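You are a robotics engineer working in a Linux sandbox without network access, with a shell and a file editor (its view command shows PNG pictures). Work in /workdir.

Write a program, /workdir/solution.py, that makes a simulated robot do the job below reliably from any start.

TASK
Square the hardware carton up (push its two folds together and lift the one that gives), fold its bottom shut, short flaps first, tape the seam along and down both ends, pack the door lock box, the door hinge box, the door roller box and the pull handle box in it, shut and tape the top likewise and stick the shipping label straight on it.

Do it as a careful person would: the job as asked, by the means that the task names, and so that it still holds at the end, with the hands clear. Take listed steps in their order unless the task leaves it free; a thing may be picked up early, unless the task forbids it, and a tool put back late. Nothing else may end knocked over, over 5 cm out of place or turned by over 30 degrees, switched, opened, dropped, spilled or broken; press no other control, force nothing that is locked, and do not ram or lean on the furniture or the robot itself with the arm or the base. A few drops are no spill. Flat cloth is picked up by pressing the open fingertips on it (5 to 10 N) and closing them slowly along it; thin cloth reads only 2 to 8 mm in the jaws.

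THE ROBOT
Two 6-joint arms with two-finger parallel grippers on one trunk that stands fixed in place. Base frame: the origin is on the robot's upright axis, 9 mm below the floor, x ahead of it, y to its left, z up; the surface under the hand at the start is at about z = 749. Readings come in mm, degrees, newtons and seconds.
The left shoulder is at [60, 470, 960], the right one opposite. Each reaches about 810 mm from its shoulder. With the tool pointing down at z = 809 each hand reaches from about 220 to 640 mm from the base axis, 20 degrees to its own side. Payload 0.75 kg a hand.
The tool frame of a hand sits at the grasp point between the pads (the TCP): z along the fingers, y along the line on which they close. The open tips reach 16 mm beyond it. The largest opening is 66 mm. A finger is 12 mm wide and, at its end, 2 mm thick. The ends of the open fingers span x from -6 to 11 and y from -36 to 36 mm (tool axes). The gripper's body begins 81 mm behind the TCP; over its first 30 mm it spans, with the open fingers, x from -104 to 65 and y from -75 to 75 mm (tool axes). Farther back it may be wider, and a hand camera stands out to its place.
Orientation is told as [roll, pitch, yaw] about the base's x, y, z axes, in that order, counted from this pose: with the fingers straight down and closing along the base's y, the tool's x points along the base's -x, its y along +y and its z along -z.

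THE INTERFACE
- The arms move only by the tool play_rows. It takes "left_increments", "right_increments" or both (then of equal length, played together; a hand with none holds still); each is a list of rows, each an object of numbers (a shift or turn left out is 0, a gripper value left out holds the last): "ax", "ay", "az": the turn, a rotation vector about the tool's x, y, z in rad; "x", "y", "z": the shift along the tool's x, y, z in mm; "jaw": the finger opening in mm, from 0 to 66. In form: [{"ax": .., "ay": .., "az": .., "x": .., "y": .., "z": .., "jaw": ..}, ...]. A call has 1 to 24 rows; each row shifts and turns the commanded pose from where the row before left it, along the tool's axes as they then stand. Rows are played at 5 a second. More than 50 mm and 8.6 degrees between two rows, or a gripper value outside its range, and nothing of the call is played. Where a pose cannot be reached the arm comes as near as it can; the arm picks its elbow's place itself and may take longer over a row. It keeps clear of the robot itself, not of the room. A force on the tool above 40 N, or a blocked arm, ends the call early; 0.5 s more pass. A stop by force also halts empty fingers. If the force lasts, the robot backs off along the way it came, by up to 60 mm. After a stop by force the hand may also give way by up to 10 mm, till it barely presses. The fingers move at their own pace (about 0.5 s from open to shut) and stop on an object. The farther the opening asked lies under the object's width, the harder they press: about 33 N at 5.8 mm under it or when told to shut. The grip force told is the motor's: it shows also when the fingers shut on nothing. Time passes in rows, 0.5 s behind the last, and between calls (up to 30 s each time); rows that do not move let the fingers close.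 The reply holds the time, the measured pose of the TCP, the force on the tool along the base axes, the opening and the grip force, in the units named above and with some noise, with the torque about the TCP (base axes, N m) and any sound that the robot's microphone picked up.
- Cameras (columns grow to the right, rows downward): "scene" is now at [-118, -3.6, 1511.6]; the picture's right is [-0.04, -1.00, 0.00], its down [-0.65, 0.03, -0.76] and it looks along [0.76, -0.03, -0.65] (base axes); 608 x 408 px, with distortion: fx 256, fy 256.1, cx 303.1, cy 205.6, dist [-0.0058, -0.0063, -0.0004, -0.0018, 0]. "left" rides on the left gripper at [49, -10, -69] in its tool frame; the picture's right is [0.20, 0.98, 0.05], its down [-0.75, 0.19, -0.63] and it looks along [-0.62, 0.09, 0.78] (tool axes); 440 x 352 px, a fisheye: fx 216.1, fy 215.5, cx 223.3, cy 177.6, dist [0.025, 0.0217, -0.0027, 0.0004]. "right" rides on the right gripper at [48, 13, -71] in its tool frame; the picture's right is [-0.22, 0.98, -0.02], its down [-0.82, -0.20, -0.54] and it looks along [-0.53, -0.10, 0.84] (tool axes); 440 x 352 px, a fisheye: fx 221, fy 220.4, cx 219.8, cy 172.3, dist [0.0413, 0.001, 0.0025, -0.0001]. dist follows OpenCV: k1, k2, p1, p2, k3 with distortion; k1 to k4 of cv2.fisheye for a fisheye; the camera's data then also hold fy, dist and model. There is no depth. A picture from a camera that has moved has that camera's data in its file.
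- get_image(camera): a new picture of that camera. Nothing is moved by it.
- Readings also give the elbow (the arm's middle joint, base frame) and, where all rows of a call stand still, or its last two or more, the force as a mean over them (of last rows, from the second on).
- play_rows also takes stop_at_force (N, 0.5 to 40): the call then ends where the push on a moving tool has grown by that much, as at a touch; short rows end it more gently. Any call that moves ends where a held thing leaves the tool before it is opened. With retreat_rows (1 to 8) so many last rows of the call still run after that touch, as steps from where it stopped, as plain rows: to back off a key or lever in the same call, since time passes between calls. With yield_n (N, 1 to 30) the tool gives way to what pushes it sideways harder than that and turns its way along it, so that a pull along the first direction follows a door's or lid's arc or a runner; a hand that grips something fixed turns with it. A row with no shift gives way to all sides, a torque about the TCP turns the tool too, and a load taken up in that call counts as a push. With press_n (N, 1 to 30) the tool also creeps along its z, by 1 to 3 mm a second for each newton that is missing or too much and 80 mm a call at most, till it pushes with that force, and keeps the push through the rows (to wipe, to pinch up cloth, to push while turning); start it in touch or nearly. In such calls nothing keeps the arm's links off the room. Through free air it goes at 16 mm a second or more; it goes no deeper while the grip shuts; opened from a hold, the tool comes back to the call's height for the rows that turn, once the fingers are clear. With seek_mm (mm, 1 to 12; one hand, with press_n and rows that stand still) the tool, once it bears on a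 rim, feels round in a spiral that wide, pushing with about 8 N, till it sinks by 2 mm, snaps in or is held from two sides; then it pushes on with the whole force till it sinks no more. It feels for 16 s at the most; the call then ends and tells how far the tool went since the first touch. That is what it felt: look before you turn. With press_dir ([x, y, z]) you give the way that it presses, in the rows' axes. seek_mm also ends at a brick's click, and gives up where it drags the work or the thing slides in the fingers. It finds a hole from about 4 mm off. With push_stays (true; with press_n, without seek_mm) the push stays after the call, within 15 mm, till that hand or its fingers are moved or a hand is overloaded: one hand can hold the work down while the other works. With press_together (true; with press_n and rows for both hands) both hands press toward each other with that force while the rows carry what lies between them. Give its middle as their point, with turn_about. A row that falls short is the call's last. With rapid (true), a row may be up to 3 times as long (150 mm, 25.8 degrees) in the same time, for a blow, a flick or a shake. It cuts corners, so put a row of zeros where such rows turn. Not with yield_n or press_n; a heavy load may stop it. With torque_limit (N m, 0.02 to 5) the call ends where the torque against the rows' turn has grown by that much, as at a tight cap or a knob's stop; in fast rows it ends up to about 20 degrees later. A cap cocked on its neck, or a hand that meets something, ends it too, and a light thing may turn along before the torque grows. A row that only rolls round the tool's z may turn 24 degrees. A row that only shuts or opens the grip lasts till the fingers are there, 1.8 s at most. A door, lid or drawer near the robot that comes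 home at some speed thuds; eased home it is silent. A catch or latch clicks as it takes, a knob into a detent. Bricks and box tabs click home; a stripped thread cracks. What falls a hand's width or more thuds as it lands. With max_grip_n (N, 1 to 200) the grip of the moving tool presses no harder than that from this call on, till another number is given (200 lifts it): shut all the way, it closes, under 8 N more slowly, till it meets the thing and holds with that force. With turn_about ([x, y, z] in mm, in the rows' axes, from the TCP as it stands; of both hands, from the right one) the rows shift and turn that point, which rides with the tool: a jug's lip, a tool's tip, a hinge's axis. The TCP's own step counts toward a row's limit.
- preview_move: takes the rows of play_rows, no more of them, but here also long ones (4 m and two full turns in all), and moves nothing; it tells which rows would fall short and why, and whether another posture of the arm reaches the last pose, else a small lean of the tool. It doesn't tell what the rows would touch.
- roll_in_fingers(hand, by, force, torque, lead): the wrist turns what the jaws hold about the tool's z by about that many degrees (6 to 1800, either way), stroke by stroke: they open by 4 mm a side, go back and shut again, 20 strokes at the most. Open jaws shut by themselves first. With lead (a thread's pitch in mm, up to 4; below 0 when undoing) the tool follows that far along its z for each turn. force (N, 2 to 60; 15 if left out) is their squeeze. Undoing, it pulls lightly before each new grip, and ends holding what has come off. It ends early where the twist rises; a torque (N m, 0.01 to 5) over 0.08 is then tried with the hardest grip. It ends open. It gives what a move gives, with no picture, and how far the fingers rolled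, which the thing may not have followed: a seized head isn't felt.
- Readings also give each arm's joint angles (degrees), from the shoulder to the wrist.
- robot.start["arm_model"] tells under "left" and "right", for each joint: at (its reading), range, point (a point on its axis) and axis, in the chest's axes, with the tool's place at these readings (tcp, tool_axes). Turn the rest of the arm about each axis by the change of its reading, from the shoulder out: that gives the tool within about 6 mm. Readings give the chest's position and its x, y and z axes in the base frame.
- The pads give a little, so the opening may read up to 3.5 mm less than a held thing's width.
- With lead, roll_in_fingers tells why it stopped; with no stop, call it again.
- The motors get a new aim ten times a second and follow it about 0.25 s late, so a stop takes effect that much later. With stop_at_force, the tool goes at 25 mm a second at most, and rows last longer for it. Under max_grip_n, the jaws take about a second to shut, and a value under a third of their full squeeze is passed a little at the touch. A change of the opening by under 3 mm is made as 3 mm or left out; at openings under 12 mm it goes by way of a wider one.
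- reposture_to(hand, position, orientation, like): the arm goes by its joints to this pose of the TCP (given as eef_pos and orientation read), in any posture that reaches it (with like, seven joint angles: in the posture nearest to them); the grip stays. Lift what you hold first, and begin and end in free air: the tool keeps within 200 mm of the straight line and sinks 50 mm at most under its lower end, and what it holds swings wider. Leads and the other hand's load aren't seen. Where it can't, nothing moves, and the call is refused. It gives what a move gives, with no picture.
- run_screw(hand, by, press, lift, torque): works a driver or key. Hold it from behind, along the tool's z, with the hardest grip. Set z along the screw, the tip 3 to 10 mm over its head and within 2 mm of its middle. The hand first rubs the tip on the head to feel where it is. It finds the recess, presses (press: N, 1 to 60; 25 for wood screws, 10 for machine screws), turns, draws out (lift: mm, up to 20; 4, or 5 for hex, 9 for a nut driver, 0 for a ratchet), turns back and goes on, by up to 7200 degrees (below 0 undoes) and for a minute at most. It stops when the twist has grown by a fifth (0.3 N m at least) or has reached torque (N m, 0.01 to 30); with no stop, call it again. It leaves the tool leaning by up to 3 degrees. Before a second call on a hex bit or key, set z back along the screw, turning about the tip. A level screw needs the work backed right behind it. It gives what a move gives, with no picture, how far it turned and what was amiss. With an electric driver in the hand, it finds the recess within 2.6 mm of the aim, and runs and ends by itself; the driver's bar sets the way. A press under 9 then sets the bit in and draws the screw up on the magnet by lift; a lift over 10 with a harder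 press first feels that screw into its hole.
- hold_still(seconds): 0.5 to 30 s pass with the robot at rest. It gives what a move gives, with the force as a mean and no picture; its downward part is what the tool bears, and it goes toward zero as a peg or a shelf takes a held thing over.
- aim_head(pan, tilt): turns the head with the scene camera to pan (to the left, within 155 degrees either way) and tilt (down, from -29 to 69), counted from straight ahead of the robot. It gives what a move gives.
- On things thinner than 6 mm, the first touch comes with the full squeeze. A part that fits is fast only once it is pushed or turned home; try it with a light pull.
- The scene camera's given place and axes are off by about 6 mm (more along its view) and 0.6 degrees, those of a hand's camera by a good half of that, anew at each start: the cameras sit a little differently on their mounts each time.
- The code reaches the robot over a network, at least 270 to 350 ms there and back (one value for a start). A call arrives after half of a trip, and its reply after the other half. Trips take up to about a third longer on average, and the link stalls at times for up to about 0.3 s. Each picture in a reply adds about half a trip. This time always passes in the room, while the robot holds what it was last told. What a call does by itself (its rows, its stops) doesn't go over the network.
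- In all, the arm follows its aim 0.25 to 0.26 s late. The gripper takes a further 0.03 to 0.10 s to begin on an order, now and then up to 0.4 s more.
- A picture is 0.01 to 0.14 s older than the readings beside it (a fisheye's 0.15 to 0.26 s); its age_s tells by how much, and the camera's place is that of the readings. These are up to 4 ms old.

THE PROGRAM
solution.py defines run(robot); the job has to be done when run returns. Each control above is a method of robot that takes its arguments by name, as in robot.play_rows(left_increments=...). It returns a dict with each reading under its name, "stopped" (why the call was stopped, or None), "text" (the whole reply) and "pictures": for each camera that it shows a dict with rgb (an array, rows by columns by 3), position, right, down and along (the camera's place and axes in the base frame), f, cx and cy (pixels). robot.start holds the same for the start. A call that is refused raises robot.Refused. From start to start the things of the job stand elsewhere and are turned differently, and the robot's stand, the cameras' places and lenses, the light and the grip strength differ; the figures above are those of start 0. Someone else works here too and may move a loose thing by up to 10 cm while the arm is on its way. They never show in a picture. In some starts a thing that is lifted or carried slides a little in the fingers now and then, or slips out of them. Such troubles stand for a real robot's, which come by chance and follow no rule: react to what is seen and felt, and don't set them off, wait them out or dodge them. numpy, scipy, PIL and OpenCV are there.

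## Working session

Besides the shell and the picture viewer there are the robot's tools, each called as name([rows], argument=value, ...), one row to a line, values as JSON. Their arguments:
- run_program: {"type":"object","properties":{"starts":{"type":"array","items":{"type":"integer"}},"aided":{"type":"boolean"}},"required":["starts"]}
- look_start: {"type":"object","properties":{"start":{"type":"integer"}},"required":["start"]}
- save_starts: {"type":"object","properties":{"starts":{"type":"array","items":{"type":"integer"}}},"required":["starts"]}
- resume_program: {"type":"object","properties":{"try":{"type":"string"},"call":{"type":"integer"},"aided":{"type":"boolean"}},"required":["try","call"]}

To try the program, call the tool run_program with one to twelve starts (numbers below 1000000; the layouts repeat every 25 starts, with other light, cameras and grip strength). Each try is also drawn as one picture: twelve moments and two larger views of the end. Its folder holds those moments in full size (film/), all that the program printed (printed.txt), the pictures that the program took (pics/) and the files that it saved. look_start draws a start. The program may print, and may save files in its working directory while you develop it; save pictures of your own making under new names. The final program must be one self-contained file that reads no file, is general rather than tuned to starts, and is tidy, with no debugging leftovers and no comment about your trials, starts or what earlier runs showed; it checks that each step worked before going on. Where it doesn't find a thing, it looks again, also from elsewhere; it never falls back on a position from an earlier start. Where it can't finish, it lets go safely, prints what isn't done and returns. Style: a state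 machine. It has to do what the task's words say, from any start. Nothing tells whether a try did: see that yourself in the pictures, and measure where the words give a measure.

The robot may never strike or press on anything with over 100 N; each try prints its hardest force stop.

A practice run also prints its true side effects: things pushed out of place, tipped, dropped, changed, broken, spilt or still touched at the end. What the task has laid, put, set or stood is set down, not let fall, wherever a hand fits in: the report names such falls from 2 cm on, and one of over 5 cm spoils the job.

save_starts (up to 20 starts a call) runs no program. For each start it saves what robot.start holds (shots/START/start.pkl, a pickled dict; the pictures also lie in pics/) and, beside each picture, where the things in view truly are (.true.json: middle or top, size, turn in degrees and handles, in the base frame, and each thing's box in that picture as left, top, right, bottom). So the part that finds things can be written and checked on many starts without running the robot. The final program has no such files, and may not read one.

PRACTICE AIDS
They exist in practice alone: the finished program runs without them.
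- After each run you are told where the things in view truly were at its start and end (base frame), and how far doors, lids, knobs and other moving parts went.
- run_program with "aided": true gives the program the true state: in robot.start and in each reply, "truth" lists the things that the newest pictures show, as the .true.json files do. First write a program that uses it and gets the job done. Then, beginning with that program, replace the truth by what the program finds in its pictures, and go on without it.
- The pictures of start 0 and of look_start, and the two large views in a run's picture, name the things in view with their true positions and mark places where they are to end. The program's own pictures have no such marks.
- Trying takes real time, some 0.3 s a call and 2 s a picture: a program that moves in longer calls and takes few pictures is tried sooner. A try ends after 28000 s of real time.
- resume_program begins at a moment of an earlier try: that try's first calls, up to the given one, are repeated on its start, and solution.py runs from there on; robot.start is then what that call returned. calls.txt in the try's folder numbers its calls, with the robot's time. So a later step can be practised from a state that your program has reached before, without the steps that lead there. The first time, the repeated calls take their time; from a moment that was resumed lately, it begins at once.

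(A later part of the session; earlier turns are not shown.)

```bash
cd /workdir && sed -n 1,330p src/g_job.py
```

```text
# --------------------------------------------------------------------------------------------------------- job

CALIBRATION_POSTURES = (
    (0, -30, 120, -16, 60, 29), (-50, -14, 110, 3, 54, 14), (-58, 0, 120, 49, 48, -62), (-39, 19, 89, 2, 67, 71),
    (-25, 17, 85, 2, 58, 154), (-15, 27, 73, 0, 70, 65), (7, 18, 86, -41, 78, 97), (0, 0, 110, -4, 75, 22),
    (-29, 14, 74, 0, 87, -89), (-32, 4, 112, -20, 32, -118), (-35, 12, 110, -75, -35, -35), (-26, -7, 83, 0, 84, -36),
    (12, -25, 105, 0, 85, 12))
GRIP_DEPTH = 14                             # of the fingertips below the top of a box that is packed
BEST_PLACE = Spot(vec(360, -5, 0), -32)     # where both hands reach all round the carton most easily
BEST_BOX_PLACE = vec(420, 350)              # where the left hand takes a box most easily
FREE_AIR = 1040                             # above everything on the bench
MOST_VISITS, MOST_SETBACKS = 20, 4          # to one state, and in one state
FAILED_FITS = (ValueError, RuntimeError, cv2.error)     # raised where pictures show too little for a fit
# The state that follows a setback, where it is not the same state again.
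AFTER_SETBACK = {"square": "inspect_carton", "stand_up": "inspect_carton", "fold_long_flaps": "fold_short_flaps",
                 "tape": "put_gun_back", "lay_label": "smooth_label"}
STEPS = ("square up the carton", "shut and tape the bottom", "pack the boxes", "shut and tape the top", "stick on the label")

Grip = namedtuple("Grip", "name R depth")


class Job:
    """The state machine. Each state is a method that returns the next one, or raises a Setback."""

    def __init__(self, robot):
        self.body, self.scene = Body(robot), Scene()
        self.state = "calibrate"
        self.visits, self.setbacks, self.parkings = Counter(), Counter(), Counter()
        self.steps_done, self.packed = 0, []
        self.stacks = {-STACK_Y: 0, STACK_Y: 0}                 # how high the boxes lie on either side of the seam
        self.work_place = self.gun_place = None
        self.flat_way = []                                      # the spots by which the flat carton gets to where it is squared
        self.bad_places = []                                    # where squaring has failed
        self.work_room = None                                   # points that the work on the carton passes through
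        self.box_grip = self.hold = self.label_grip = None      # how a box, the tape gun or the label is held
        self.fallen = None                                      # the name of a box that has to be found again
        self.overbend, self.spreadings, self.strip_is_whole = 135, 0, False

    def run(self):
        while self.state:
            self.step()
        print("Not done: " + "; ".join(STEPS[self.steps_done:]) if self.steps_done < len(STEPS) else "The job is done.")

    def step(self):
        state = self.state
        self.visits[state] += 1
        try:
            self.state = getattr(self, state)()
        except (Setback, *FAILED_FITS) as setback:
            print(f"Setback in {state}: {setback}")
            self.setbacks[state] += 1
            self.withdraw([RIGHT] if state == "take_gun" else HANDS)
            self.state = AFTER_SETBACK.get(state, state)
        if self.visits[state] > MOST_VISITS or self.setbacks[state] > MOST_SETBACKS:
            self.state = None if state == "finish" else "finish"

    # ---- helpers

    def travel(self, *stages, carried=(), skip=()):
        """Takes the hands of the first stage to its beginning, in postures that suit all the stages."""
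        self.body.travel(joined(stages), self.scene.obstacles(*skip), carried)

    def rest(self, *hands):
        self.travel({hand: [Aim(vec(340, 440 * SIDES[hand], 1000), TOOL_DOWN)] for hand in hands})

    def withdraw(self, hands):
        """Lets go of the carton and backs away into free air. A box or the gun stays in the hand."""
        body = self.body
        for hand in hands:
            arm, pose = body.arms[hand], body.pose(hand)
            if arm.load or body.gap(hand) < 0.7:
                back = pose.shifted(30 * UP)
            else:
                pose = pose.but(jaw=min(OPEN, body.gap(hand) + 30))
                back = pose.shifted(-40 * pose.R[:, 2])
            way = [pose.but(rows=3), back, back.shifted(50 * UP - 30 * pose.R[:, 2]),
                   back.shifted(110 * UP + 60 * unit(arm.shoulder - pose.p))]
            for aim in way if arm.load or body.tip(hand)[2] < FREE_AIR else []:
                with contextlib.suppress(Setback):
                    body.move({hand: [aim]}, 80)
            if arm.load and body.gap(hand) < 15:
                self.note_loss(hand, pose.p)
        for hand in hands:
            with contextlib.suppress(Setback):
                body.anchor(hand)

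    def note_loss(self, hand, point):
        """What this hand held has slipped out of it at a point."""
        if self.box_grip:
            self.fallen, box = self.box_grip.name, self.scene.boxes[self.box_grip.name]
            self.scene.boxes[self.fallen] = box._replace(spot=self.scene.on_bench(Spot(point, box.spot.yaw)))
        self.body.arms[hand].load = self.box_grip = self.hold = None

    def locate(self, find, point, hands=HANDS, pitch=40):
        """Looks at a point from the head and the given hands, and again from elsewhere, till `find` succeeds."""
        views = []
        for distance, steeper, aside in ((340, 0, 0), (380, 20, 15), (380, -5, -20)):
            self.travel({hand: [watching(point, heading_of(point - self.body.arms[hand].shoulder) + aside * SIDES[hand],
                                         distance, pitch + steeper)] for hand in hands})
            views += self.body.look(SCENE, *hands)
            with contextlib.suppress(Setback):
                return find(views)
        return find(views)

    def locate_carton(self, hands=HANDS):
        return self.locate(self.scene.find_carton, self.scene.carton.p, hands)

    def placed_carton(self, leeway=30, skew=9):
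        """Finds the carton, and brings it to the work place and into square if it is further off than that."""
        scene = self.scene
        for attempt in range(4):
            carton = self.locate_carton()
            goal = self.work_place.raised(carton.p[2] - scene.bench)
            if carton.apart(goal) < leeway + 4 * attempt and abs(scene.skew) < skew + attempt:
                return carton
            if scene.upright or max(scene.flaps[1::2]) > 30:
                paths = shifting(carton, goal, CARTON_WEIGHT + BOX_WEIGHT * len(self.packed))
            else:
                paths = truing(carton, scene.skew, goal)
            self.travel(paths)
            if not self.has_moved(scene.find_carton, carton):
                self.body.move(paths)
                scene.carton, scene.skew = goal, 0
        raise Setback("the carton does not stay square at its place")

    def has_moved(self, find, spot):
        """A last look before a touch: whether a thing is no longer where the move was planned for."""
        return find(self.body.look(SCENE, *HANDS)).apart(spot) > 25

    def margin(self, paths, blocks, carried=()):
        """How far paths keep from the joints' limits (degrees) and from obstacles (mm), whichever is less."""
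        least = math.inf
        for hand, aims in joined([paths]).items():
            least = min(least, clearance(swept(aims, carried), blocks))
            if least > -20:
                least = min(least, self.body.arms[hand].best_ease(aims))
        return least

    def easiest(self, hand, paths):
        return first_good(paths, lambda aims: self.margin({hand: aims}, self.scene.fixtures()), 8)

    # ---- getting ready

    def calibrate(self):
        body, views = self.body, []
        aside = 4 * self.setbacks["calibrate"]
        body.call("aim_head", pan=aside, tilt=45)
        for hand in HANDS:
            body.anchor(hand)
        for posture in CALIBRATION_POSTURES:
            body.swing({hand: body.between(hand, [vec(posture[0] + aside, *posture[1:]) * vec(side, 1, 1, side, 1, side)])
                        for hand, side in SIDES.items()}, 0)
            views += body.look(*HANDS)
        views += body.look(SCENE)
        if calibrate(views, body.arms, body.mounts) < 800:
            raise Setback("the pictures do not fit together")
        self.scene = Scene()
        self.scene.survey(views)
        return "plan_work_place"

    def plan_work_place(self):
        scene, fixed = self.scene, [*self.scene.fixtures(), self.scene.gun_block()]

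        def margin(place):
            return min(self.margin(paths, fixed, carried) for paths, carried in all_work(place))

        places = [Spot(BEST_PLACE.p + (x, y, scene.bench), BEST_PLACE.yaw + turn)
                  for x in (-16, -8, 0, 10, 20) for y in (-15, 0, 15, 30) for turn in (-3, 0, 4, 8)]
        place = self.work_place = first_good(sorted(places, key=BEST_PLACE.raised(scene.bench).apart), margin, 10)
        points = np.vstack([swept(aims, carried) for paths, carried in all_work(place) for aims in paths.values()])
        self.work_room = np.r_[points[points[:, 2] < scene.bench + 60], Block(place, 340, 300, 0).footprint()]
        return "plan_squaring"

    def flat_along(self, way):
        stops = [self.scene.flat, *way]
        return [flat_block(a.toward(b, t)) for a, b in zip(stops, stops[1:])
                for t in np.linspace(0, 1, 2 + int(a.apart(b, 220) / 30))]

    def needed_room(self, way):
        """Points on the bench that the carton and the hands pass over."""
        goal = way[-1]
        blocks = [*self.flat_along(way)[1:], Block(Spot(goal.at(10, 0, 0), goal.yaw), 490, 270, 0),
                  Block(Spot(goal.at(-52, -160, 0), goal.yaw), 90, 130, 0)]
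        return np.vstack([self.work_room, *(block.footprint() for block in blocks)])

    def in_the_way(self, way):
        room = self.needed_room(way)
        return [name for name, box in self.scene.boxes.items() if clearance(room, [box]) < 6]

    def plan_squaring(self):
        scene, flat, fixed = self.scene, self.scene.flat, [self.scene.gun_block(), *self.scene.fixtures()]

        def effort(goal):
            return (norm(goal.p - flat.p) / 2 + abs(wrap(goal.yaw - flat.yaw)) + abs(goal.p[1]) / 2
                    + 80 * len(self.in_the_way([goal])) + 200 * sum(goal.apart(place) < 25 for place in self.bad_places))

        def room(way):
            """The carton is to keep clear of each thing, or at least to come no nearer to it than it is."""
            gaps = np.array([[clearance(block.footprint(), [thing]) for thing in fixed[:-1]] for block in self.flat_along(way)])
            return min(gaps[-1].min() - 5, (gaps - np.minimum(gaps[0] - 2, 10)).min())

        def way_to(goal):
            detours = [vec(x, y, 0) for y in (30, 60, 90) for x in (0, -25, 25)]
            ways = [[goal], *([Spot(flat.p + d, flat.yaw), Spot(goal.p + d, goal.yaw), goal] for d in detours)]
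            return first_good(ways, room, 0)

        def margin(goal):
            least = self.margin(joined(squaring(goal, 140)[:2]), fixed)
            return least - 100 if least < -5 else min(least, 8) + 3 * min(0, room(way_to(goal)))

        goals = [Spot(vec(x, y, scene.bench), yaw) for x in range(420, 515, 10) for y in range(-60, 130, 15)
                 for yaw in range(-134, -85, 6)]
        self.flat_way = way_to(first_good(sorted(goals, key=effort), margin, 8))
        return "make_room"

    def make_room(self):
        """Moves the boxes that are in the way, or that the left hand could not take for packing."""
        self.recover_box()
        boxes = self.scene.boxes
        names = [name for name in self.in_the_way(self.flat_way) if self.parkings[name] < 2]
        names += [name for name in boxes if not self.plan_grip(name)]
        if not names:
            return "slide_flat"
        self.move_box(max(names, key=lambda name: boxes[name].spot.p[1]))
        return "make_room"

    # ---- boxes

    def plan_grip(self, name, tilts=(0,), depth=GRIP_DEPTH):
        """The left hand's grip for taking a box, as upright as reach and room allow, if there is one."""
        box, others = self.scene.boxes[name], self.scene.obstacles(name, "bench")
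        outward, grips = heading_of(box.spot.p - self.body.arms[LEFT].shoulder), []
        for tilt, turn in itertools.product(tilts, (0, 180)):
            along = pointing(outward, 90 - tilt)[:, 2]
            camera_side = unit(np.cross(level(outward + wrap(box.spot.yaw - outward, 180) + turn + 90), along))
            closing = np.cross(along, camera_side)
            if abs(closing[2]) < sin(9):
                grips.append(Grip(name, np.c_[camera_side, closing, along], depth))

        def margin(grip):
            return self.margin({LEFT: [gripping(box, grip.R, depth, box.width + 8, back) for back in (70, 0)]}, others)

        grip = first_good(grips, margin, 3)
        return grip if margin(grip) >= 0 else None

    def see_box(self, name, hand=LEFT):
        """Finds a box from where the hand is, or else by looking over the bench. Returns whether it is where it was thought."""
        scene, before = self.scene, self.scene.boxes[name].spot
        try:
            scene.find_box(name, self.body.look(SCENE, hand), before)
        except Setback:
            self.locate(lambda views: scene.find_box(name, views), vec(430, 150, scene.bench), pitch=55)
            return False
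        return scene.boxes[name].spot.apart(before, 50) < 15

    def move_box(self, name):
        grip = self.plan_grip(name, (0, 8, 16, 24), 0.55 * self.scene.boxes[name].height)
        if not grip:
            self.drag_box(name)
        elif self.take_box(grip):
            self.park_box()

    def drag_box(self, name):
        """Draws a box that cannot be gripped toward where it can, between the things round it."""
        body, box, others = self.body, self.scene.boxes[name], self.scene.obstacles(name, "bench")
        top, footprint = box.spot.at(0, 0, box.height), box.footprint()

        def cost(shift):
            gaps = np.array([[clearance(footprint + shift * t, [thing]) for thing in others] for t in np.linspace(0, 1, 4)])
            return norm((top + shift)[:2] - BEST_BOX_PLACE) + 3 * max(0, (np.minimum(gaps[0], 15) - gaps).max())

        shifts = sorted((length * level(heading) for length in (40, 70, 100) for heading in range(0, 360, 15)), key=cost)
        headings = {hand: heading_of(top - body.arms[hand].shoulder) for hand in HANDS}
        choices = ((shift, hand, dragging([top, top + shift], pointing(headings[hand], pitch), BOX_WEIGHT))
                   for shift in shifts[:20] for hand in HANDS for pitch in (70, 58, 48, 38, 30, 85))
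        shift, hand, path = first_good(choices, lambda choice: self.margin({choice[1]: choice[2]}, others), 3)
        self.rest(OTHER[hand])
        self.travel({hand: path})
        if self.see_box(name, hand):
            body.move({hand: path})
            self.scene.boxes[name] = box._replace(spot=Spot(box.spot.p + shift, box.spot.yaw))
            self.see_box(name, hand)
        self.rest(RIGHT)

    def recover_box(self):
        """After a setback: sets down a box that is still held, or finds one that has slipped."""
        if self.box_grip:
            self.park_box()
        if self.fallen:
            scene, point = self.scene, self.scene.boxes[self.fallen].spot.p
            if scene.upright and scene.carton_block().distance(point[None]) < 0:
                self.note_packed(self.fallen)
            else:
                self.locate(lambda views: scene.find_box(self.fallen, views, Spot(point, 0)), point, [LEFT], pitch=55)
            self.fallen = None

    def take_box(self, grip):
        """Lifts a box off the bench. Returns False if that has to be planned anew, since things lie otherwise."""
        body, scene, (name, R, depth) = self.body, self.scene, grip
        box = scene.boxes[name]
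        self.travel({LEFT: [gripping(box, R, depth, OPEN, back) for back in (70, 0)]})
        if not self.see_box(name):
            return False
        seen = scene.boxes[name]
        R, jaw = about_z(wrap(seen.spot.yaw - box.spot.yaw, 180)) @ R, min(OPEN, seen.width + 16)
        down = gripping(seen, R, depth, jaw, speed=60)
        body.move({LEFT: [gripping(seen, R, depth, jaw, 35), down, down.but(rows=2), down.but(jaw=0, rows=6)]}, max_grip_n=22)
        if abs(body.gap(LEFT) - seen.height) < 4:       # it lies on its side
            scene.boxes[name], depth = seen._replace(width=seen.height, height=seen.width), depth + seen.width - seen.height
        self.box_grip = Grip(name, R, depth)
        body.arms[LEFT].load = Load(BOX_WEIGHT, TIP * UP, TIP * UP)
        body.move({LEFT: [down.shifted(25 * UP, jaw=0, speed=40), down.shifted(30 * UP - 40 * R[:, 2], jaw=0)]})
        self.check_box_grip()
        return True

    def check_box_grip(self):
        name = self.box_grip.name
        if abs(self.body.gap(LEFT) - self.scene.boxes[name].width) > 8:
            raise Setback(f"the {name} is not between the fingers")

    def park_box(self):
        """Sets the held box down where it is out of the way and easy for the left hand to take."""
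        body, scene, (name, R, depth) = self.body, self.scene, self.box_grip
        box, others = scene.boxes[name], scene.obstacles(name, "bench")
        room = self.work_room if scene.carton else self.needed_room(self.flat_way)
        # Between the pads the box keeps its tilt about the line on which they close, and no other.
        tilt = math.degrees(math.asin(R[2, 0]))
```

```bash
cd /workdir && cat src/c_camera.py; sed -n 60,170p src/a_geometry.py
```

```text
# ----------------------------------------------------------------------------------------------------- cameras

BALL = np.array([unit(v) for v in itertools.product((-1, 0, 1), repeat=3) if any(v)])


class View:
    """A picture, with the lens and the place of its camera."""

    def __init__(self, camera, picture, stance):
        self.camera, self.stance = camera, stance       # the stance holds (arm, joints, opening) for each hand
        self.arm, self.q, _ = stance.get(camera, (None, None, None))
        self.rgb = np.ascontiguousarray(picture["rgb"], np.uint8)
        self.focal = vec(picture["f"], picture.get("fy", picture["f"]))
        self.centre = vec(picture["cx"], picture["cy"])
        self.lens = vec(*picture.get("dist", [0] * 5))
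        self.fisheye = picture.get("model") == "fisheye"
        u, _, vt = np.linalg.svd(np.array([picture["right"], picture["down"], picture["along"]], float).T)
        self.p, self.R = self.mount = vec(*picture["position"]), u @ vt
        if self.arm:
            p, R = self.arm.forward(self.q)
            self.mount = R.T @ (self.p - p), R.T @ self.R

    def place(self, error):
        """Puts the camera where it truly is, given the error of its mount (a shift and a turn in its own axes)."""
        p, R = self.mount
        if self.arm:
            tool = self.arm.pose(self.q)
            p, R = tool.p + tool.R @ p, tool.R @ R
        self.p, self.R = p + R @ error[:3], R @ from_rotvec(error[3:])

    def project(self, points):
        seen = (points - self.p) @ self.R
        across, depth = seen[..., :2], seen[..., 2:]
        if self.fisheye:
            radius = np.linalg.norm(across, axis=-1, keepdims=True) + 1e-9
            angle = np.minimum(np.arctan2(radius, depth), 1.7)
            flat = across / radius * angle * np.polyval([*self.lens[3::-1], 1], angle ** 2)
        else:
            k1, k2, p1, p2, k3 = self.lens
            flat = np.clip(across / np.maximum(depth, 1), -1.5, 1.5)
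            r2 = (flat ** 2).sum(-1, keepdims=True)
            flat = flat * (np.polyval([k3, k2, k1, 1], r2) + 2 * (flat @ (p2, p1))[..., None]) + r2 * (p2, p1)
        return flat * self.focal + self.centre

    def rays(self, pixels):
        """Unit rays through these pixels, in the camera's own axes."""
        matrix = np.r_[np.c_[np.diag(self.focal), self.centre], [[0, 0, 1]]]
        undistort = cv2.fisheye.undistortPoints if self.fisheye else cv2.undistortPoints
        flat = undistort(np.asarray(pixels, float).reshape(-1, 1, 2), matrix, self.lens)[:, 0]
        rays = np.c_[flat, np.ones(len(flat))]
        return rays / np.linalg.norm(rays, axis=1, keepdims=True)

    def layers(self):
        """Red, green and blue, and a fourth layer that is 1 where the robot does not hide the room."""
        free = cv2.erode((cv2.blur(self.rgb.max(2), (5, 5)) > 6).astype(np.uint8), np.ones((9, 9)))
        for arm, q, jaw in self.stance.values():
            centres, radii = arm.spheres(q, jaw)
            for centre, radius in zip(centres, radii):
                if (centre - self.p) @ self.R[:, 2] > 0.7 * radius:
                    outline = self.project(centre + radius * BALL).astype(np.int32)
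                    cv2.fillConvexPoly(free, cv2.convexHull(outline), 0)
        return np.dstack([self.rgb, free]).astype(np.float32)

    def sample(self, points):
        """The colours at these points, and whether they can be seen."""
        pixels = np.where((points - self.p) @ self.R[:, 2:] > 0, self.project(points), -9).astype(np.float32)
        values = cv2.remap(self.layers, pixels.reshape(-1, *pixels.shape[-2:]), None, cv2.INTER_LINEAR)
        values = values.reshape(*pixels.shape[:-1], 4)
        return values[..., :3], values[..., 3] > 0.99


def match_features(views):
    """Points that two pictures have in common: the numbers of both views, and the ray in each."""
    sift = cv2.SIFT_create(1800, contrastThreshold=0.015)
    features = []
    for view in views:
        points, looks = sift.detectAndCompute(cv2.cvtColor(view.rgb, cv2.COLOR_RGB2GRAY), None)
        pixels = np.array([point.pt for point in points]) - 0.25
        features.append((pixels, view.rays(pixels), np.sqrt(looks / looks.sum(1, keepdims=True))))
    matches = []
    for i, j in itertools.combinations(range(len(views)), 2):
        (pixels_i, rays_i, looks_i), (pixels_j, rays_j, looks_j) = features[i], features[j]
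        unlike = 1 - looks_i @ looks_j.T
        partner = unlike.argmin(1)
        best, second = np.partition(unlike, 1, axis=1)[:, :2].T
        good = (unlike.argmin(0)[partner] == np.arange(len(partner))) & (best < 0.55 * second)
        if views[i].camera == views[j].camera:
            good &= np.linalg.norm(pixels_i - pixels_j[partner], axis=1) > 4
        if good.sum() >= 6:
            matches.append(np.c_[np.tile((i, j), (good.sum(), 1)), rays_i[good], rays_j[partner[good]]])
    matches = np.vstack(matches)
    return matches[:, 0].astype(int), matches[:, 1].astype(int), matches[:, 2:5], matches[:, 5:]


def calibrate(views, arms, mounts):
    """Sets the joint offsets and mount errors at which rays to the same point meet. Returns how many pairs do."""
    first, second, first_rays, second_rays = match_features(views)

    def misses(errors):
        errors = errors.reshape(5, 6)
        for hand, offsets in zip(HANDS, errors):
            arms[hand].set_offsets(offsets)
        mounts.update(zip((*HANDS, SCENE), errors[2:]))
        for view in views:
            view.place(mounts[view.camera])
        p, R = np.array([view.p for view in views]), np.array([view.R for view in views])
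        a, b = np.einsum("nij,nj->ni", R[first], first_rays), np.einsum("nij,nj->ni", R[second], second_rays)
        plane_a, plane_b = np.cross(p[first] - p[second], a), np.cross(p[first] - p[second], b)
        return 220 * (plane_a * b).sum(1) / np.sqrt((plane_a ** 2 + plane_b ** 2).sum(1) + 1)

    usual = vec(*[1, 0.5, 0.5, 3, 3, 3] * 2, *[3.5, 3.5, 4, 0.35, 0.35, 0.35] * 2, 6, 6, 10, 0.6, 0.6, 0.6)
    errors = np.zeros(len(usual))
    for pixels in (20, 14, 10, 7, 5, 3, 2, 1.4, 1, 0.7, 0.5, 0.5, 0.5, 0.5):
        miss = misses(errors)
        slopes = np.array([(misses(errors + 0.01 * step) - miss) / 0.01 for step in np.eye(len(usual))])
        weighted = slopes / (pixels + miss ** 2 / pixels) ** 2
        errors = errors - np.linalg.solve(weighted @ slopes.T + np.diag(usual ** -2), weighted @ miss + errors / usual ** 2)
    return int((abs(misses(errors)) < 0.7).sum())

def level(heading):
    return vec(cos(heading), sin(heading), 0)


def heading_of(v):
    return atan2(v[1], v[0])


def about_x(angle):
    c, s = cos(angle), sin(angle)
    return np.array([[1, 0, 0], [0, c, -s], [0, s, c]])


def about_y(angle):
    c, s = cos(angle), sin(angle)
    return np.array([[c, 0, s], [0, 1, 0], [-s, 0, c]])


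def about_z(angle):
    c, s = cos(angle), sin(angle)
    return np.array([[c, -s, 0], [s, c, 0], [0, 0, 1]])


def from_rotvec(degrees):
    return cv2.Rodrigues(np.radians(degrees))[0]


def to_rotvec(R):
    return Rotation.from_matrix(R).as_rotvec(degrees=True)


def pointing(heading, pitch, roll=0):
    """Tool axes for fingers that point along `heading`, `pitch` below level. At roll 0 the camera is underneath."""
    return about_z(heading) @ about_y(pitch - 90) @ TOOL_DOWN @ about_z(roll)


class Aim(namedtuple("Aim", "p R jaw force speed rows", defaults=(None, None, None, 1))):
    """A pose for the tool, with the opening and the force that the hand is to exert there."""

    def shifted(self, shift, **changes):
        return self._replace(p=self.p + shift, **{"force": None, "speed": None, "rows": 1, **changes})

    def but(self, **changes):
        return self._replace(**changes)


def blend(a, b, t):
    return a[0] + (b[0] - a[0]) * t, a[1] @ from_rotvec(to_rotvec(a[1].T @ b[1]) * t)


class Spot(namedtuple("Spot", "p yaw")):
    """An upright frame: a point and a heading."""

    @property
    def x(self):
        return level(self.yaw)

    @property
    def y(self):
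        return level(self.yaw + 90)

    def turned(self, angle):
        return Spot(self.p, self.yaw + angle)

    def raised(self, height):
        return Spot(self.p + height * UP, self.yaw)

    def toward(self, other, t):
        return Spot(self.p + (other.p - self.p) * t, self.yaw + wrap(other.yaw - self.yaw) * t)

    def at(self, x, y, z):
        return self.world(vec(x, y, z))

    def world(self, points):
        return self.p + np.asarray(points, float) @ about_z(self.yaw).T

    def local(self, points):
        return (points - self.p) @ about_z(self.yaw)

    def apart(self, other, radius=100):
        """How far a thing of this radius moves, at most, between the two spots."""
        return norm(self.p - other.p) + radius * abs(math.radians(wrap(self.yaw - other.yaw, 180)))


class Block(namedtuple("Block", "spot length width height")):
    """An obstacle that stands on its spot."""

    def distance(self, points):
        local = self.spot.local(points)
        beyond = np.c_[abs(local[:, :2]), local[:, 2]] - (self.length / 2, self.width / 2, self.height)
        return np.linalg.norm(np.maximum(beyond, 0), axis=1) + np.minimum(beyond.max(1), 0)

    def footprint(self, step=20):
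        sides = (np.linspace(-size / 2, size / 2, int(size / step) + 2) for size in (self.length, self.width))
        return self.spot.world(np.stack(np.meshgrid(*sides, 0), -1).reshape(-1, 3))


def clearance(points, blocks):
    return min((block.distance(points).min() for block in blocks), default=math.inf)


def first_good(choices, merit, enough):
    """The first choice that is good enough, or else the best."""
    best, best_merit = None, -math.inf
    for choice in choices:
        value = merit(choice)
        if value >= enough:
            return choice
        if value > best_merit:
            best, best_merit = choice, value
    return best
```

```bash
cd /workdir && sed -n 330,721p src/g_job.py
```

```text
        def path(place):
            R = pointing(place.spot.yaw, 90 + tilt)
            down = gripping(place, R, depth + 1, 0, speed=40)
            return [gripping(place, R, depth - 70, 0), gripping(place, R, depth - 12, 0), down,
                    down.but(jaw=box.width + 8, rows=3), gripping(place, R, depth, box.width + 8, 70)]

        def cost(place):
            wide = place._replace(width=place.width + 30)
            gap = min(clearance(wide.footprint(), others), scene.inside_edge(place.spot.p) - 40)
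            crowding = max(0, 20 - gap) + 20 * max(0, 10 - gap) + 4 * max(0, 22 - clearance(room, [place]))
            return crowding + norm(place.spot.p[:2] - BEST_BOX_PLACE) / 8 + 15 * cos(place.spot.yaw)

        places = sorted((box._replace(spot=Spot(vec(x, y, scene.bench), yaw)) for x in range(300, 610, 20)
                         for y in range(250, 560, 20) for yaw in (-90, -45, 0, 45)), key=cost)
        place = first_good(places, lambda place: self.margin({LEFT: path(place)}, others), 3)
        aims = path(place)
        self.travel({LEFT: aims}, carried=held_corners(box, depth), skip=[name])
        body.move({LEFT: aims[:2]})
        body.arms[LEFT].load = self.box_grip = None
        scene.boxes[name] = place
        self.parkings[name] += 1
        body.move({LEFT: aims[2:]})
        self.see_box(name)

    # ---- squaring up

    def slide_flat(self):
        scene, way, before = self.scene, self.flat_way, self.scene.flat
        flat = self.locate(scene.find_flat, before.p, pitch=55)
        if flat.apart(before) > 30:
            return "plan_squaring"
        while norm(way[0].p - flat.p) < 12 and abs(wrap(way[0].yaw - flat.yaw)) < 4:
            if len(way) == 1:
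                return "square"
            way.pop(0)
        stop = flat.toward(way[0], 35 / max(35, abs(wrap(way[0].yaw - flat.yaw))))
        paths = {hand: self.easiest(hand, (sliding(flat, stop, hand, pitch) for pitch in (58, 68, 78, 48))) for hand in HANDS}
        self.travel(paths)
        if self.has_moved(scene.find_flat, flat):
            return "plan_squaring"
        self.body.move(paths)
        scene.flat = stop
        return "slide_flat"

    def square(self):
        body, scene, flat = self.body, self.scene, self.scene.flat
        take, bend, leave = squaring(flat, self.overbend)
        self.travel(take, bend, leave)
        if not scene.tube and self.has_moved(scene.find_flat, flat):
            return "plan_squaring"
        scene.flat, scene.tube = flat, scene.on_bench(flat, -WIDTH / 2)
        body.move(take, 80)
        body.move(bend)
        body.wait(8)
        body.move(leave)
        return "stand_up"

    def stand_up(self):
        body, scene = self.body, self.scene
        tube, goal = self.locate(scene.find_tube, scene.tube.at(0, 0, WIDTH / 2)), self.work_place.raised(OPEN_END)
        if scene.skew < -20:
            self.overbend = min(150, self.overbend + 8)
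            scene.flat = scene.on_bench(tube, WIDTH / 2 * (1 + sin(scene.skew)))
            return "square"
        choices = (standing_up(tube, scene.skew, goal, slant, swing) for slant in (10, 20, 32) for swing in (-20, 0, 20))
        take, carry, leave = max(choices, key=lambda stages: self.margin({LEFT: sum(stages, [])}, scene.fixtures()))
        self.rest(RIGHT)
        self.travel({LEFT: take + carry})
        if self.has_moved(scene.find_tube, tube):
            return "stand_up"
        body.move({LEFT: take}, max_grip_n=200)
        if body.gap(LEFT) < 0.7:
            raise Setback("the flap is not between the fingers")
        body.move({LEFT: carry})
        body.move({LEFT: leave})
        scene.carton = goal
        return "true_up"

    def inspect_carton(self):
        """After a mishap: sees whether the carton is flat, lies open or stands."""
        scene = self.scene
        views, results = self.locate(list, scene.tube.at(0, 0, WIDTH / 2)), []
        for state, find in (("plan_squaring", Scene.find_flat), ("stand_up", Scene.find_tube), ("true_up", Scene.find_carton)):
            for near in (scene.tube, self.work_place):
                guess = copy.copy(scene)
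                guess.tube, guess.carton = (None if state == "plan_squaring" else near), (near if state == "true_up" else None)
                with contextlib.suppress(Setback):
                    find(guess, views)
                    results.append((guess, state))
        if not results:
            raise Setback("the carton is not to be seen")
        self.bad_places.append(scene.flat)
        self.scene, state = max(results, key=lambda result: result[0].agreement)
        return state

    def true_up(self):
        self.placed_carton(18, 5)
        self.steps_done = 1
        return "fold_short_flaps"

    # ---- shutting and taping

    def fold_short_flaps(self):
        body, scene, carton = self.body, self.scene, self.placed_carton()
        if max(scene.flaps[1::2]) > 30:
            return "fold_long_flaps"
        hand = RIGHT if scene.flaps[2] < 45 else LEFT
        flare = scene.flare()[0]
        self.travel(*shutting_short_flap(carton, hand, flare))
        if self.has_moved(scene.find_carton, carton):
            return "fold_short_flaps"
        fold, ease = shutting_short_flap(scene.carton, hand, flare)
        scene.flaps[1 - SIDES[hand]] = 85
        with contextlib.suppress(Slip):     # a flap that is pinched right down slides in the fingers
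            body.move(fold, 50)
        body.wait(8 if hand == RIGHT else 1)
        body.move(ease, 80)
        if hand == LEFT:
            return "fold_long_flaps"
        for hand in HANDS:
            body.anchor(hand)
        return "fold_short_flaps"

    def begin_long_flap(self, hand):
        """Folds a long flap half way. Returns the carton, and the path that shuts the flap."""
        carton = self.locate_carton([hand])
        number = 2 + SIDES[hand]
        angle = self.scene.flaps[number]
        if angle < -10:
            path = {hand: raising_long_flap(carton, hand)}
            self.travel(path)
            self.body.move(path, 50)
        begin, rest = shutting_long_flap(carton, hand, angle)
        self.travel({hand: begin + rest})
        self.scene.flaps[number] = 90
        self.body.move({hand: begin}, 40)
        return carton, rest

    def fold_long_flaps(self):
        """The right hand holds its flap down till the left one lies across both."""
        body = self.body
        first, rest = self.begin_long_flap(RIGHT)
        holds_short_flap = body.tip(LEFT)[2] < first.p[2] + 80
        off_short_flap = body.aim(LEFT).shifted(120 * UP - 70 * first.x, speed=120) if holds_short_flap else None
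        body.move({LEFT: [off_short_flap], RIGHT: [rest[0] if off_short_flap is None else None, *rest]}, 40)
        body.move({RIGHT: [over_long_flap(first, RIGHT, 75), over_long_flap(first, RIGHT, 55),
                           over_long_flap(first, RIGHT, 48, up=12), on_top(first, RIGHT, 25, -30, up=60),
                           on_top(first, RIGHT, 25, -27, 5), on_top(first, RIGHT, 25, -27, 12, rows=3)]}, 60)
        carton, rest = self.begin_long_flap(LEFT)
        body.move({LEFT: rest}, 40)
        body.arms[LEFT].relax()
        body.move({LEFT: [over_long_flap(carton, LEFT, 90, 14)],
                   RIGHT: [*rocking_off(body.aim(RIGHT), 55), on_top(first, RIGHT, 45, -80, up=70, speed=150)]}, 40)
        self.locate_carton([RIGHT])
        if body.tip(LEFT)[2] - carton.p[2] > SHUT_END + 12:
            raise Setback("the flaps are not shut")
        self.scene.flaps = [90] * 4
        return "take_gun"

    def gun_path(self, gun):
        grip = Spot(gun.world(GUN_GRIP), gun.yaw)
        paths = (raising_gun(Spot(grip.turned(turn).world(-GUN_GRIP), gun.yaw + turn), steepness, draw)
                 for draw in (0, 50, 100) for turn in (0, 5, -5, 10, -10) for steepness in (50, SWIVEL))
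        return first_good(paths, lambda aims: self.margin({RIGHT: [*aims, aims[-1].shifted(40 * UP)]}, self.scene.fixtures()), 2)

    def take_gun(self):
        body, scene, gun = self.body, self.scene, self.scene.gun
        if not body.arms[LEFT].wrench.any():    # a stop has ended the push on the flaps
            body.anchor(LEFT)
            body.move({LEFT: [body.aim(LEFT).shifted(-UP, force=-14 * UP, rows=4)]})
        if self.hold:
            return "tape"
        path = self.gun_path(gun)
        self.travel({RIGHT: [path[0].shifted(100 * UP, jaw=OPEN), *path]})
        try:
            scene.find_gun(body.look(SCENE, RIGHT), gun)
        except Setback:
            self.locate(scene.find_gun, vec(430, -300, scene.bench), [RIGHT], pitch=55)
        if scene.gun.apart(gun) > 20:
            return "take_gun"
        grip, *rise = self.gun_path(scene.gun)
        self.travel({RIGHT: [grip.shifted(80 * UP, jaw=50), grip, *rise]})
        body.move({RIGHT: [grip.shifted(40 * UP, jaw=50), grip.but(jaw=50, speed=60), grip.but(rows=7)]}, max_grip_n=10)
        if not 17 < body.gap(RIGHT) < 28:
            body.move({RIGHT: [grip.but(jaw=OPEN, rows=3)]})
            raise Setback("the tape gun's handle is not between the fingers")
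        self.gun_place = self.gun_place or scene.gun
        body.move({RIGHT: rise}, 70)
        body.move({RIGHT: [rise[-1].but(rows=3)]}, max_grip_n=200)
        self.hold = GUN_HOLD
        body.arms[RIGHT].load = Load(GUN_WEIGHT, self.hold.p + self.hold.R @ GUN_MASS_CENTRE, self.hold.p)
        body.move({RIGHT: [rise[-1].shifted(40 * UP)]}, 70)
        return "tape"

    def pays_out(self, paths):
        """Makes a move with the gun, and tells whether tape was heard to come off the roll."""
        before = self.body.sounds["rip"]
        self.body.move(paths, 30)
        return self.body.sounds["rip"] > before

    def tape(self):
        """The left hand holds the flaps shut till the tape does, and then steadies the carton."""
        body, scene, carton, pressing = self.body, self.scene, self.scene.carton, self.body.aim(LEFT)
        self.strip_is_whole = False
        self.travel({RIGHT: Taping(carton, self.hold).whole()}, carried=self.hold.outline(), skip=["gun"])
        self.hold = scene.find_hold(body.look(SCENE, RIGHT), body.pose(RIGHT), self.hold)
        legs = Taping(carton, self.hold)
        body.move({RIGHT: legs.approach()})
        for force in (4, 5, 6):
            if self.pays_out({RIGHT: legs.stick(force), LEFT: [None, pressing.but(force=2.5 * carton.x - 14 * UP)]}):
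                break
        snaps = body.sounds["snap"]
        body.move({RIGHT: legs.climb(force), LEFT: [None, pressing.but(force=-14 * UP)]}, 30)
        body.move({RIGHT: legs.begin_top()}, 30)
        body.move({LEFT: [*rocking_off(pressing, 70), on_top(carton, LEFT, 0, -55, up=20),
                          on_top(carton, LEFT, 0, -55, 12, rows=4)]}, 60)
        body.move({RIGHT: legs.cross_top(), LEFT: [None, on_top(carton, LEFT, 0, -55, 14, push=2)]}, 30)
        legs = Taping(carton.raised(body.above_aim(RIGHT)), self.hold)
        body.move({RIGHT: legs.leave_top()}, 30)
        for away in (4, 9, 15):
            body.move({RIGHT: legs.clear_edge(away)}, 30)
            if body.above_aim(RIGHT) < 6:
                break
        for force in (3.5, 4.5, 6):
            if self.pays_out({RIGHT: legs.descend(force)}):
                break
        self.strip_is_whole = body.sounds["snap"] == snaps
        body.move({RIGHT: legs.cut(force)}, 70)
        body.move({LEFT: [*rocking_off(body.aim(LEFT), 25), on_top(carton, LEFT, 0, -70, up=60)]}, 80)
        return "put_gun_back"

    def put_gun_back(self):
        body, scene = self.body, self.scene
        if self.hold:
            top, *sink = self.gun_path(self.gun_place)[::-1]
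            self.travel({RIGHT: [top.shifted(40 * UP), top, *sink]}, carried=self.hold.outline(), skip=["gun"])
            body.move({RIGHT: [top.shifted(15 * UP), top.but(speed=30)]})
            body.arms[RIGHT].load = self.hold = None
            body.move({RIGHT: [top.but(rows=3), *sink]}, 70, max_grip_n=10)
            body.move({RIGHT: [sink[-1].but(jaw=50, rows=4), sink[-1].shifted(100 * UP, jaw=OPEN)]}, max_grip_n=200)
            scene.find_gun(body.look(SCENE, RIGHT), self.gun_place)
        return "check_tape"

    def check_tape(self):
        scene, carton = self.scene, self.placed_carton(45)
        self.travel({hand: self.easiest(hand, ([watching(carton.at(-100 * SIDES[hand], 0, 30), carton.yaw + heading, 260, pitch)]
                                               for pitch in (32, 42) for heading in headings))
                     for hand, headings in ((LEFT, (-20, -35)), (RIGHT, (130, 122)))})
        views = self.body.look(SCENE, *HANDS)
        scene.find_carton(views)
        if min(scene.tape_cover(views)) < 0.8 or not self.strip_is_whole:
            print("No one strip covers the seam and both ends; taping again.")
            self.setbacks["check_tape"] += 2
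            return "fold_long_flaps"
        self.steps_done += 1
        return "take_label" if self.packed else "turn_over"

    # ---- packing

    def turn_over(self):
        body, scene = self.body, self.scene
        carton, goal = self.placed_carton(45), self.work_place.raised(SHUT_END)
        take, turn, leave = turning_over(carton, goal)
        self.travel(take, turn, leave)
        if self.has_moved(scene.find_carton, carton):
            return "turn_over"
        body.move(take)
        body.move(turn, 70)
        scene.carton, scene.upright, scene.flaps = goal, True, [0] * 4
        body.move(leave, 60)
        return "spread_flaps"

    def spread_flaps(self):
        """The hand is as wide as the carton, so the long flaps are bent outward."""
        scene, carton = self.scene, self.placed_carton()
        if max(scene.flaps[1::2]) < -17 or self.spreadings == 2:
            self.travel({RIGHT: [watching(carton.p, 85, 440, 35)]})
            return "pack"
        bend, leave = spreading(carton)
        self.travel(bend, leave)
        if not self.has_moved(scene.find_carton, carton):
            self.body.move(bend, 50)
            self.body.wait(4)
            self.body.move(leave, 60)
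            scene.flaps[1::2] = -25, -25
            self.spreadings += 1
        return "spread_flaps"

    def pack(self):
        self.recover_box()
        if len(self.packed) == len(BOXES):
            self.steps_done += 1
            return "fold_short_flaps"
        name = next(name for name in BOXES if name not in self.packed)
        grip = self.plan_grip(name)
        if not grip:
            self.move_box(name)
        elif self.take_box(grip):
            self.stow_box()
        return "pack"

    def stow_box(self):
        """Sets the held box on the lower of the two stacks in the carton."""
        body, scene, (name, _, depth) = self.body, self.scene, self.box_grip
        box, lateral = scene.boxes[name], min(self.stacks, key=self.stacks.get)
        base = self.stacks[lateral]
        self.travel({LEFT: lowering(scene.carton, box, lateral, base, depth)}, carried=held_corners(box, depth), skip=[name])
        *path, down = lowering(scene.find_carton(body.look(SCENE, RIGHT)), box, lateral, base, depth)
        body.move({LEFT: path}, 90)
        body.arms[LEFT].load = None
        body.move({LEFT: [down.but(rows=4)]})
        self.check_box_grip()
        if body.above_aim(LEFT) > 15:
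            raise Setback(f"the {name} does not go down into the carton")
        self.note_packed(name)
        jaw = min(OPEN, body.gap(LEFT) + 9)
        body.move({LEFT: [down.but(jaw=jaw, rows=4), down.shifted(-30 * down.R[:, 2], jaw=jaw, speed=50),
                          *(aim.but(jaw=jaw) for aim in path[1::-1])]})

    def note_packed(self, name):
        scene, lateral = self.scene, min(self.stacks, key=self.stacks.get)
        scene.boxes[name] = scene.boxes[name]._replace(spot=scene.on_bench(scene.carton, STACK_X, lateral))
        self.stacks[lateral] += scene.boxes[name].height
        self.packed.append(name)
        self.box_grip = None

    # ---- the label

    def take_label(self):
        body, scene = self.body, self.scene
        place, label = label_place(self.placed_carton()), scene.label
        blocks = [block for block in scene.obstacles("carton", *self.packed) if block.distance(label.p[None]) > 5]
        grips = [LabelGrip(slant, tilt, roll) for tilt in (30, 38, 46, 54) for slant in (35, 20, 50, 5) for roll in (90, -90)]
        grip = self.label_grip = first_good(grips, lambda grip: min(
            self.margin({RIGHT: path}, blocks) for path in (grip.taking(label), grip.laying(place) + grip.leaving(place))), 6)
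        self.travel({RIGHT: grip.taking(label)})
        if scene.find_label(body.look(SCENE, RIGHT)).apart(label) > 15:
            return "take_label"
        body.move({RIGHT: grip.taking(label)})
        return "aim_label"

    def aim_label(self):
        """Sees how the label sits between the fingers, and takes it over its place."""
        body, scene, grip = self.body, self.scene, self.label_grip
        for hand, aims in grip.showing(scene.carton.at(0, 0, SHUT_END + 100)).items():
            self.travel({hand: aims}, carried=grip.outline() if hand == RIGHT else ())
        views, tool = body.look(SCENE, *HANDS), body.pose(RIGHT)
        grip = self.label_grip = scene.find_held_label(views[:2], tool, grip)
        on_feeder = scene.shows_label(views[:1], scene.label.world(LABEL_SHAPE))
        if on_feeder or not scene.shows_label(views[1:2], tool.p + grip.outline() @ tool.R.T):
            print("The label has not come off the feeder.")
            return "take_label"
        place = label_place(scene.find_carton(views))
        self.travel({LEFT: [on_top(scene.carton, LEFT, 0, -90, up=90), *tacking(place)]})
        self.travel({RIGHT: grip.laying(place) + grip.leaving(place)}, carried=grip.outline(12))
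        return "lay_label"

    def lay_label(self):
        """The far end goes down first, and the left hand tacks it before the right one lets go."""
        body, grip, place = self.body, self.label_grip, label_place(self.scene.carton)
        body.move({RIGHT: grip.laying(place)}, 30)
        body.move({LEFT: tacking(place)}, 60)
        for aim in grip.leaving(place):
            body.move({RIGHT: [aim]})
        body.move({LEFT: tacking(place)[1::-1]}, 60)
        return "smooth_label"

    def smooth_label(self):
        body, scene = self.body, self.scene

        def find(views):
            return scene.find_stuck_label(views, label_place(scene.find_carton(views)))

        paths = smoothing(scene.carton, self.locate(find, scene.carton.p, pitch=55))
        self.travel(paths)
        body.move(paths, 50)
        body.move({hand: [*rocking_off(body.aim(hand), 40), body.aim(hand).shifted(60 * UP)] for hand in HANDS}, 60)
        askew = abs(wrap(self.locate(find, scene.carton.p, pitch=55).yaw - scene.carton.yaw, 180))
        print(f"The label is {askew:.1f} degrees off the seam's line.")
        self.steps_done += askew < 6
        return "finish"

    def finish(self):
        if self.box_grip:
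            self.park_box()
        self.put_gun_back()
        self.rest(*HANDS)


def run(robot):
    Job(robot).run()
```

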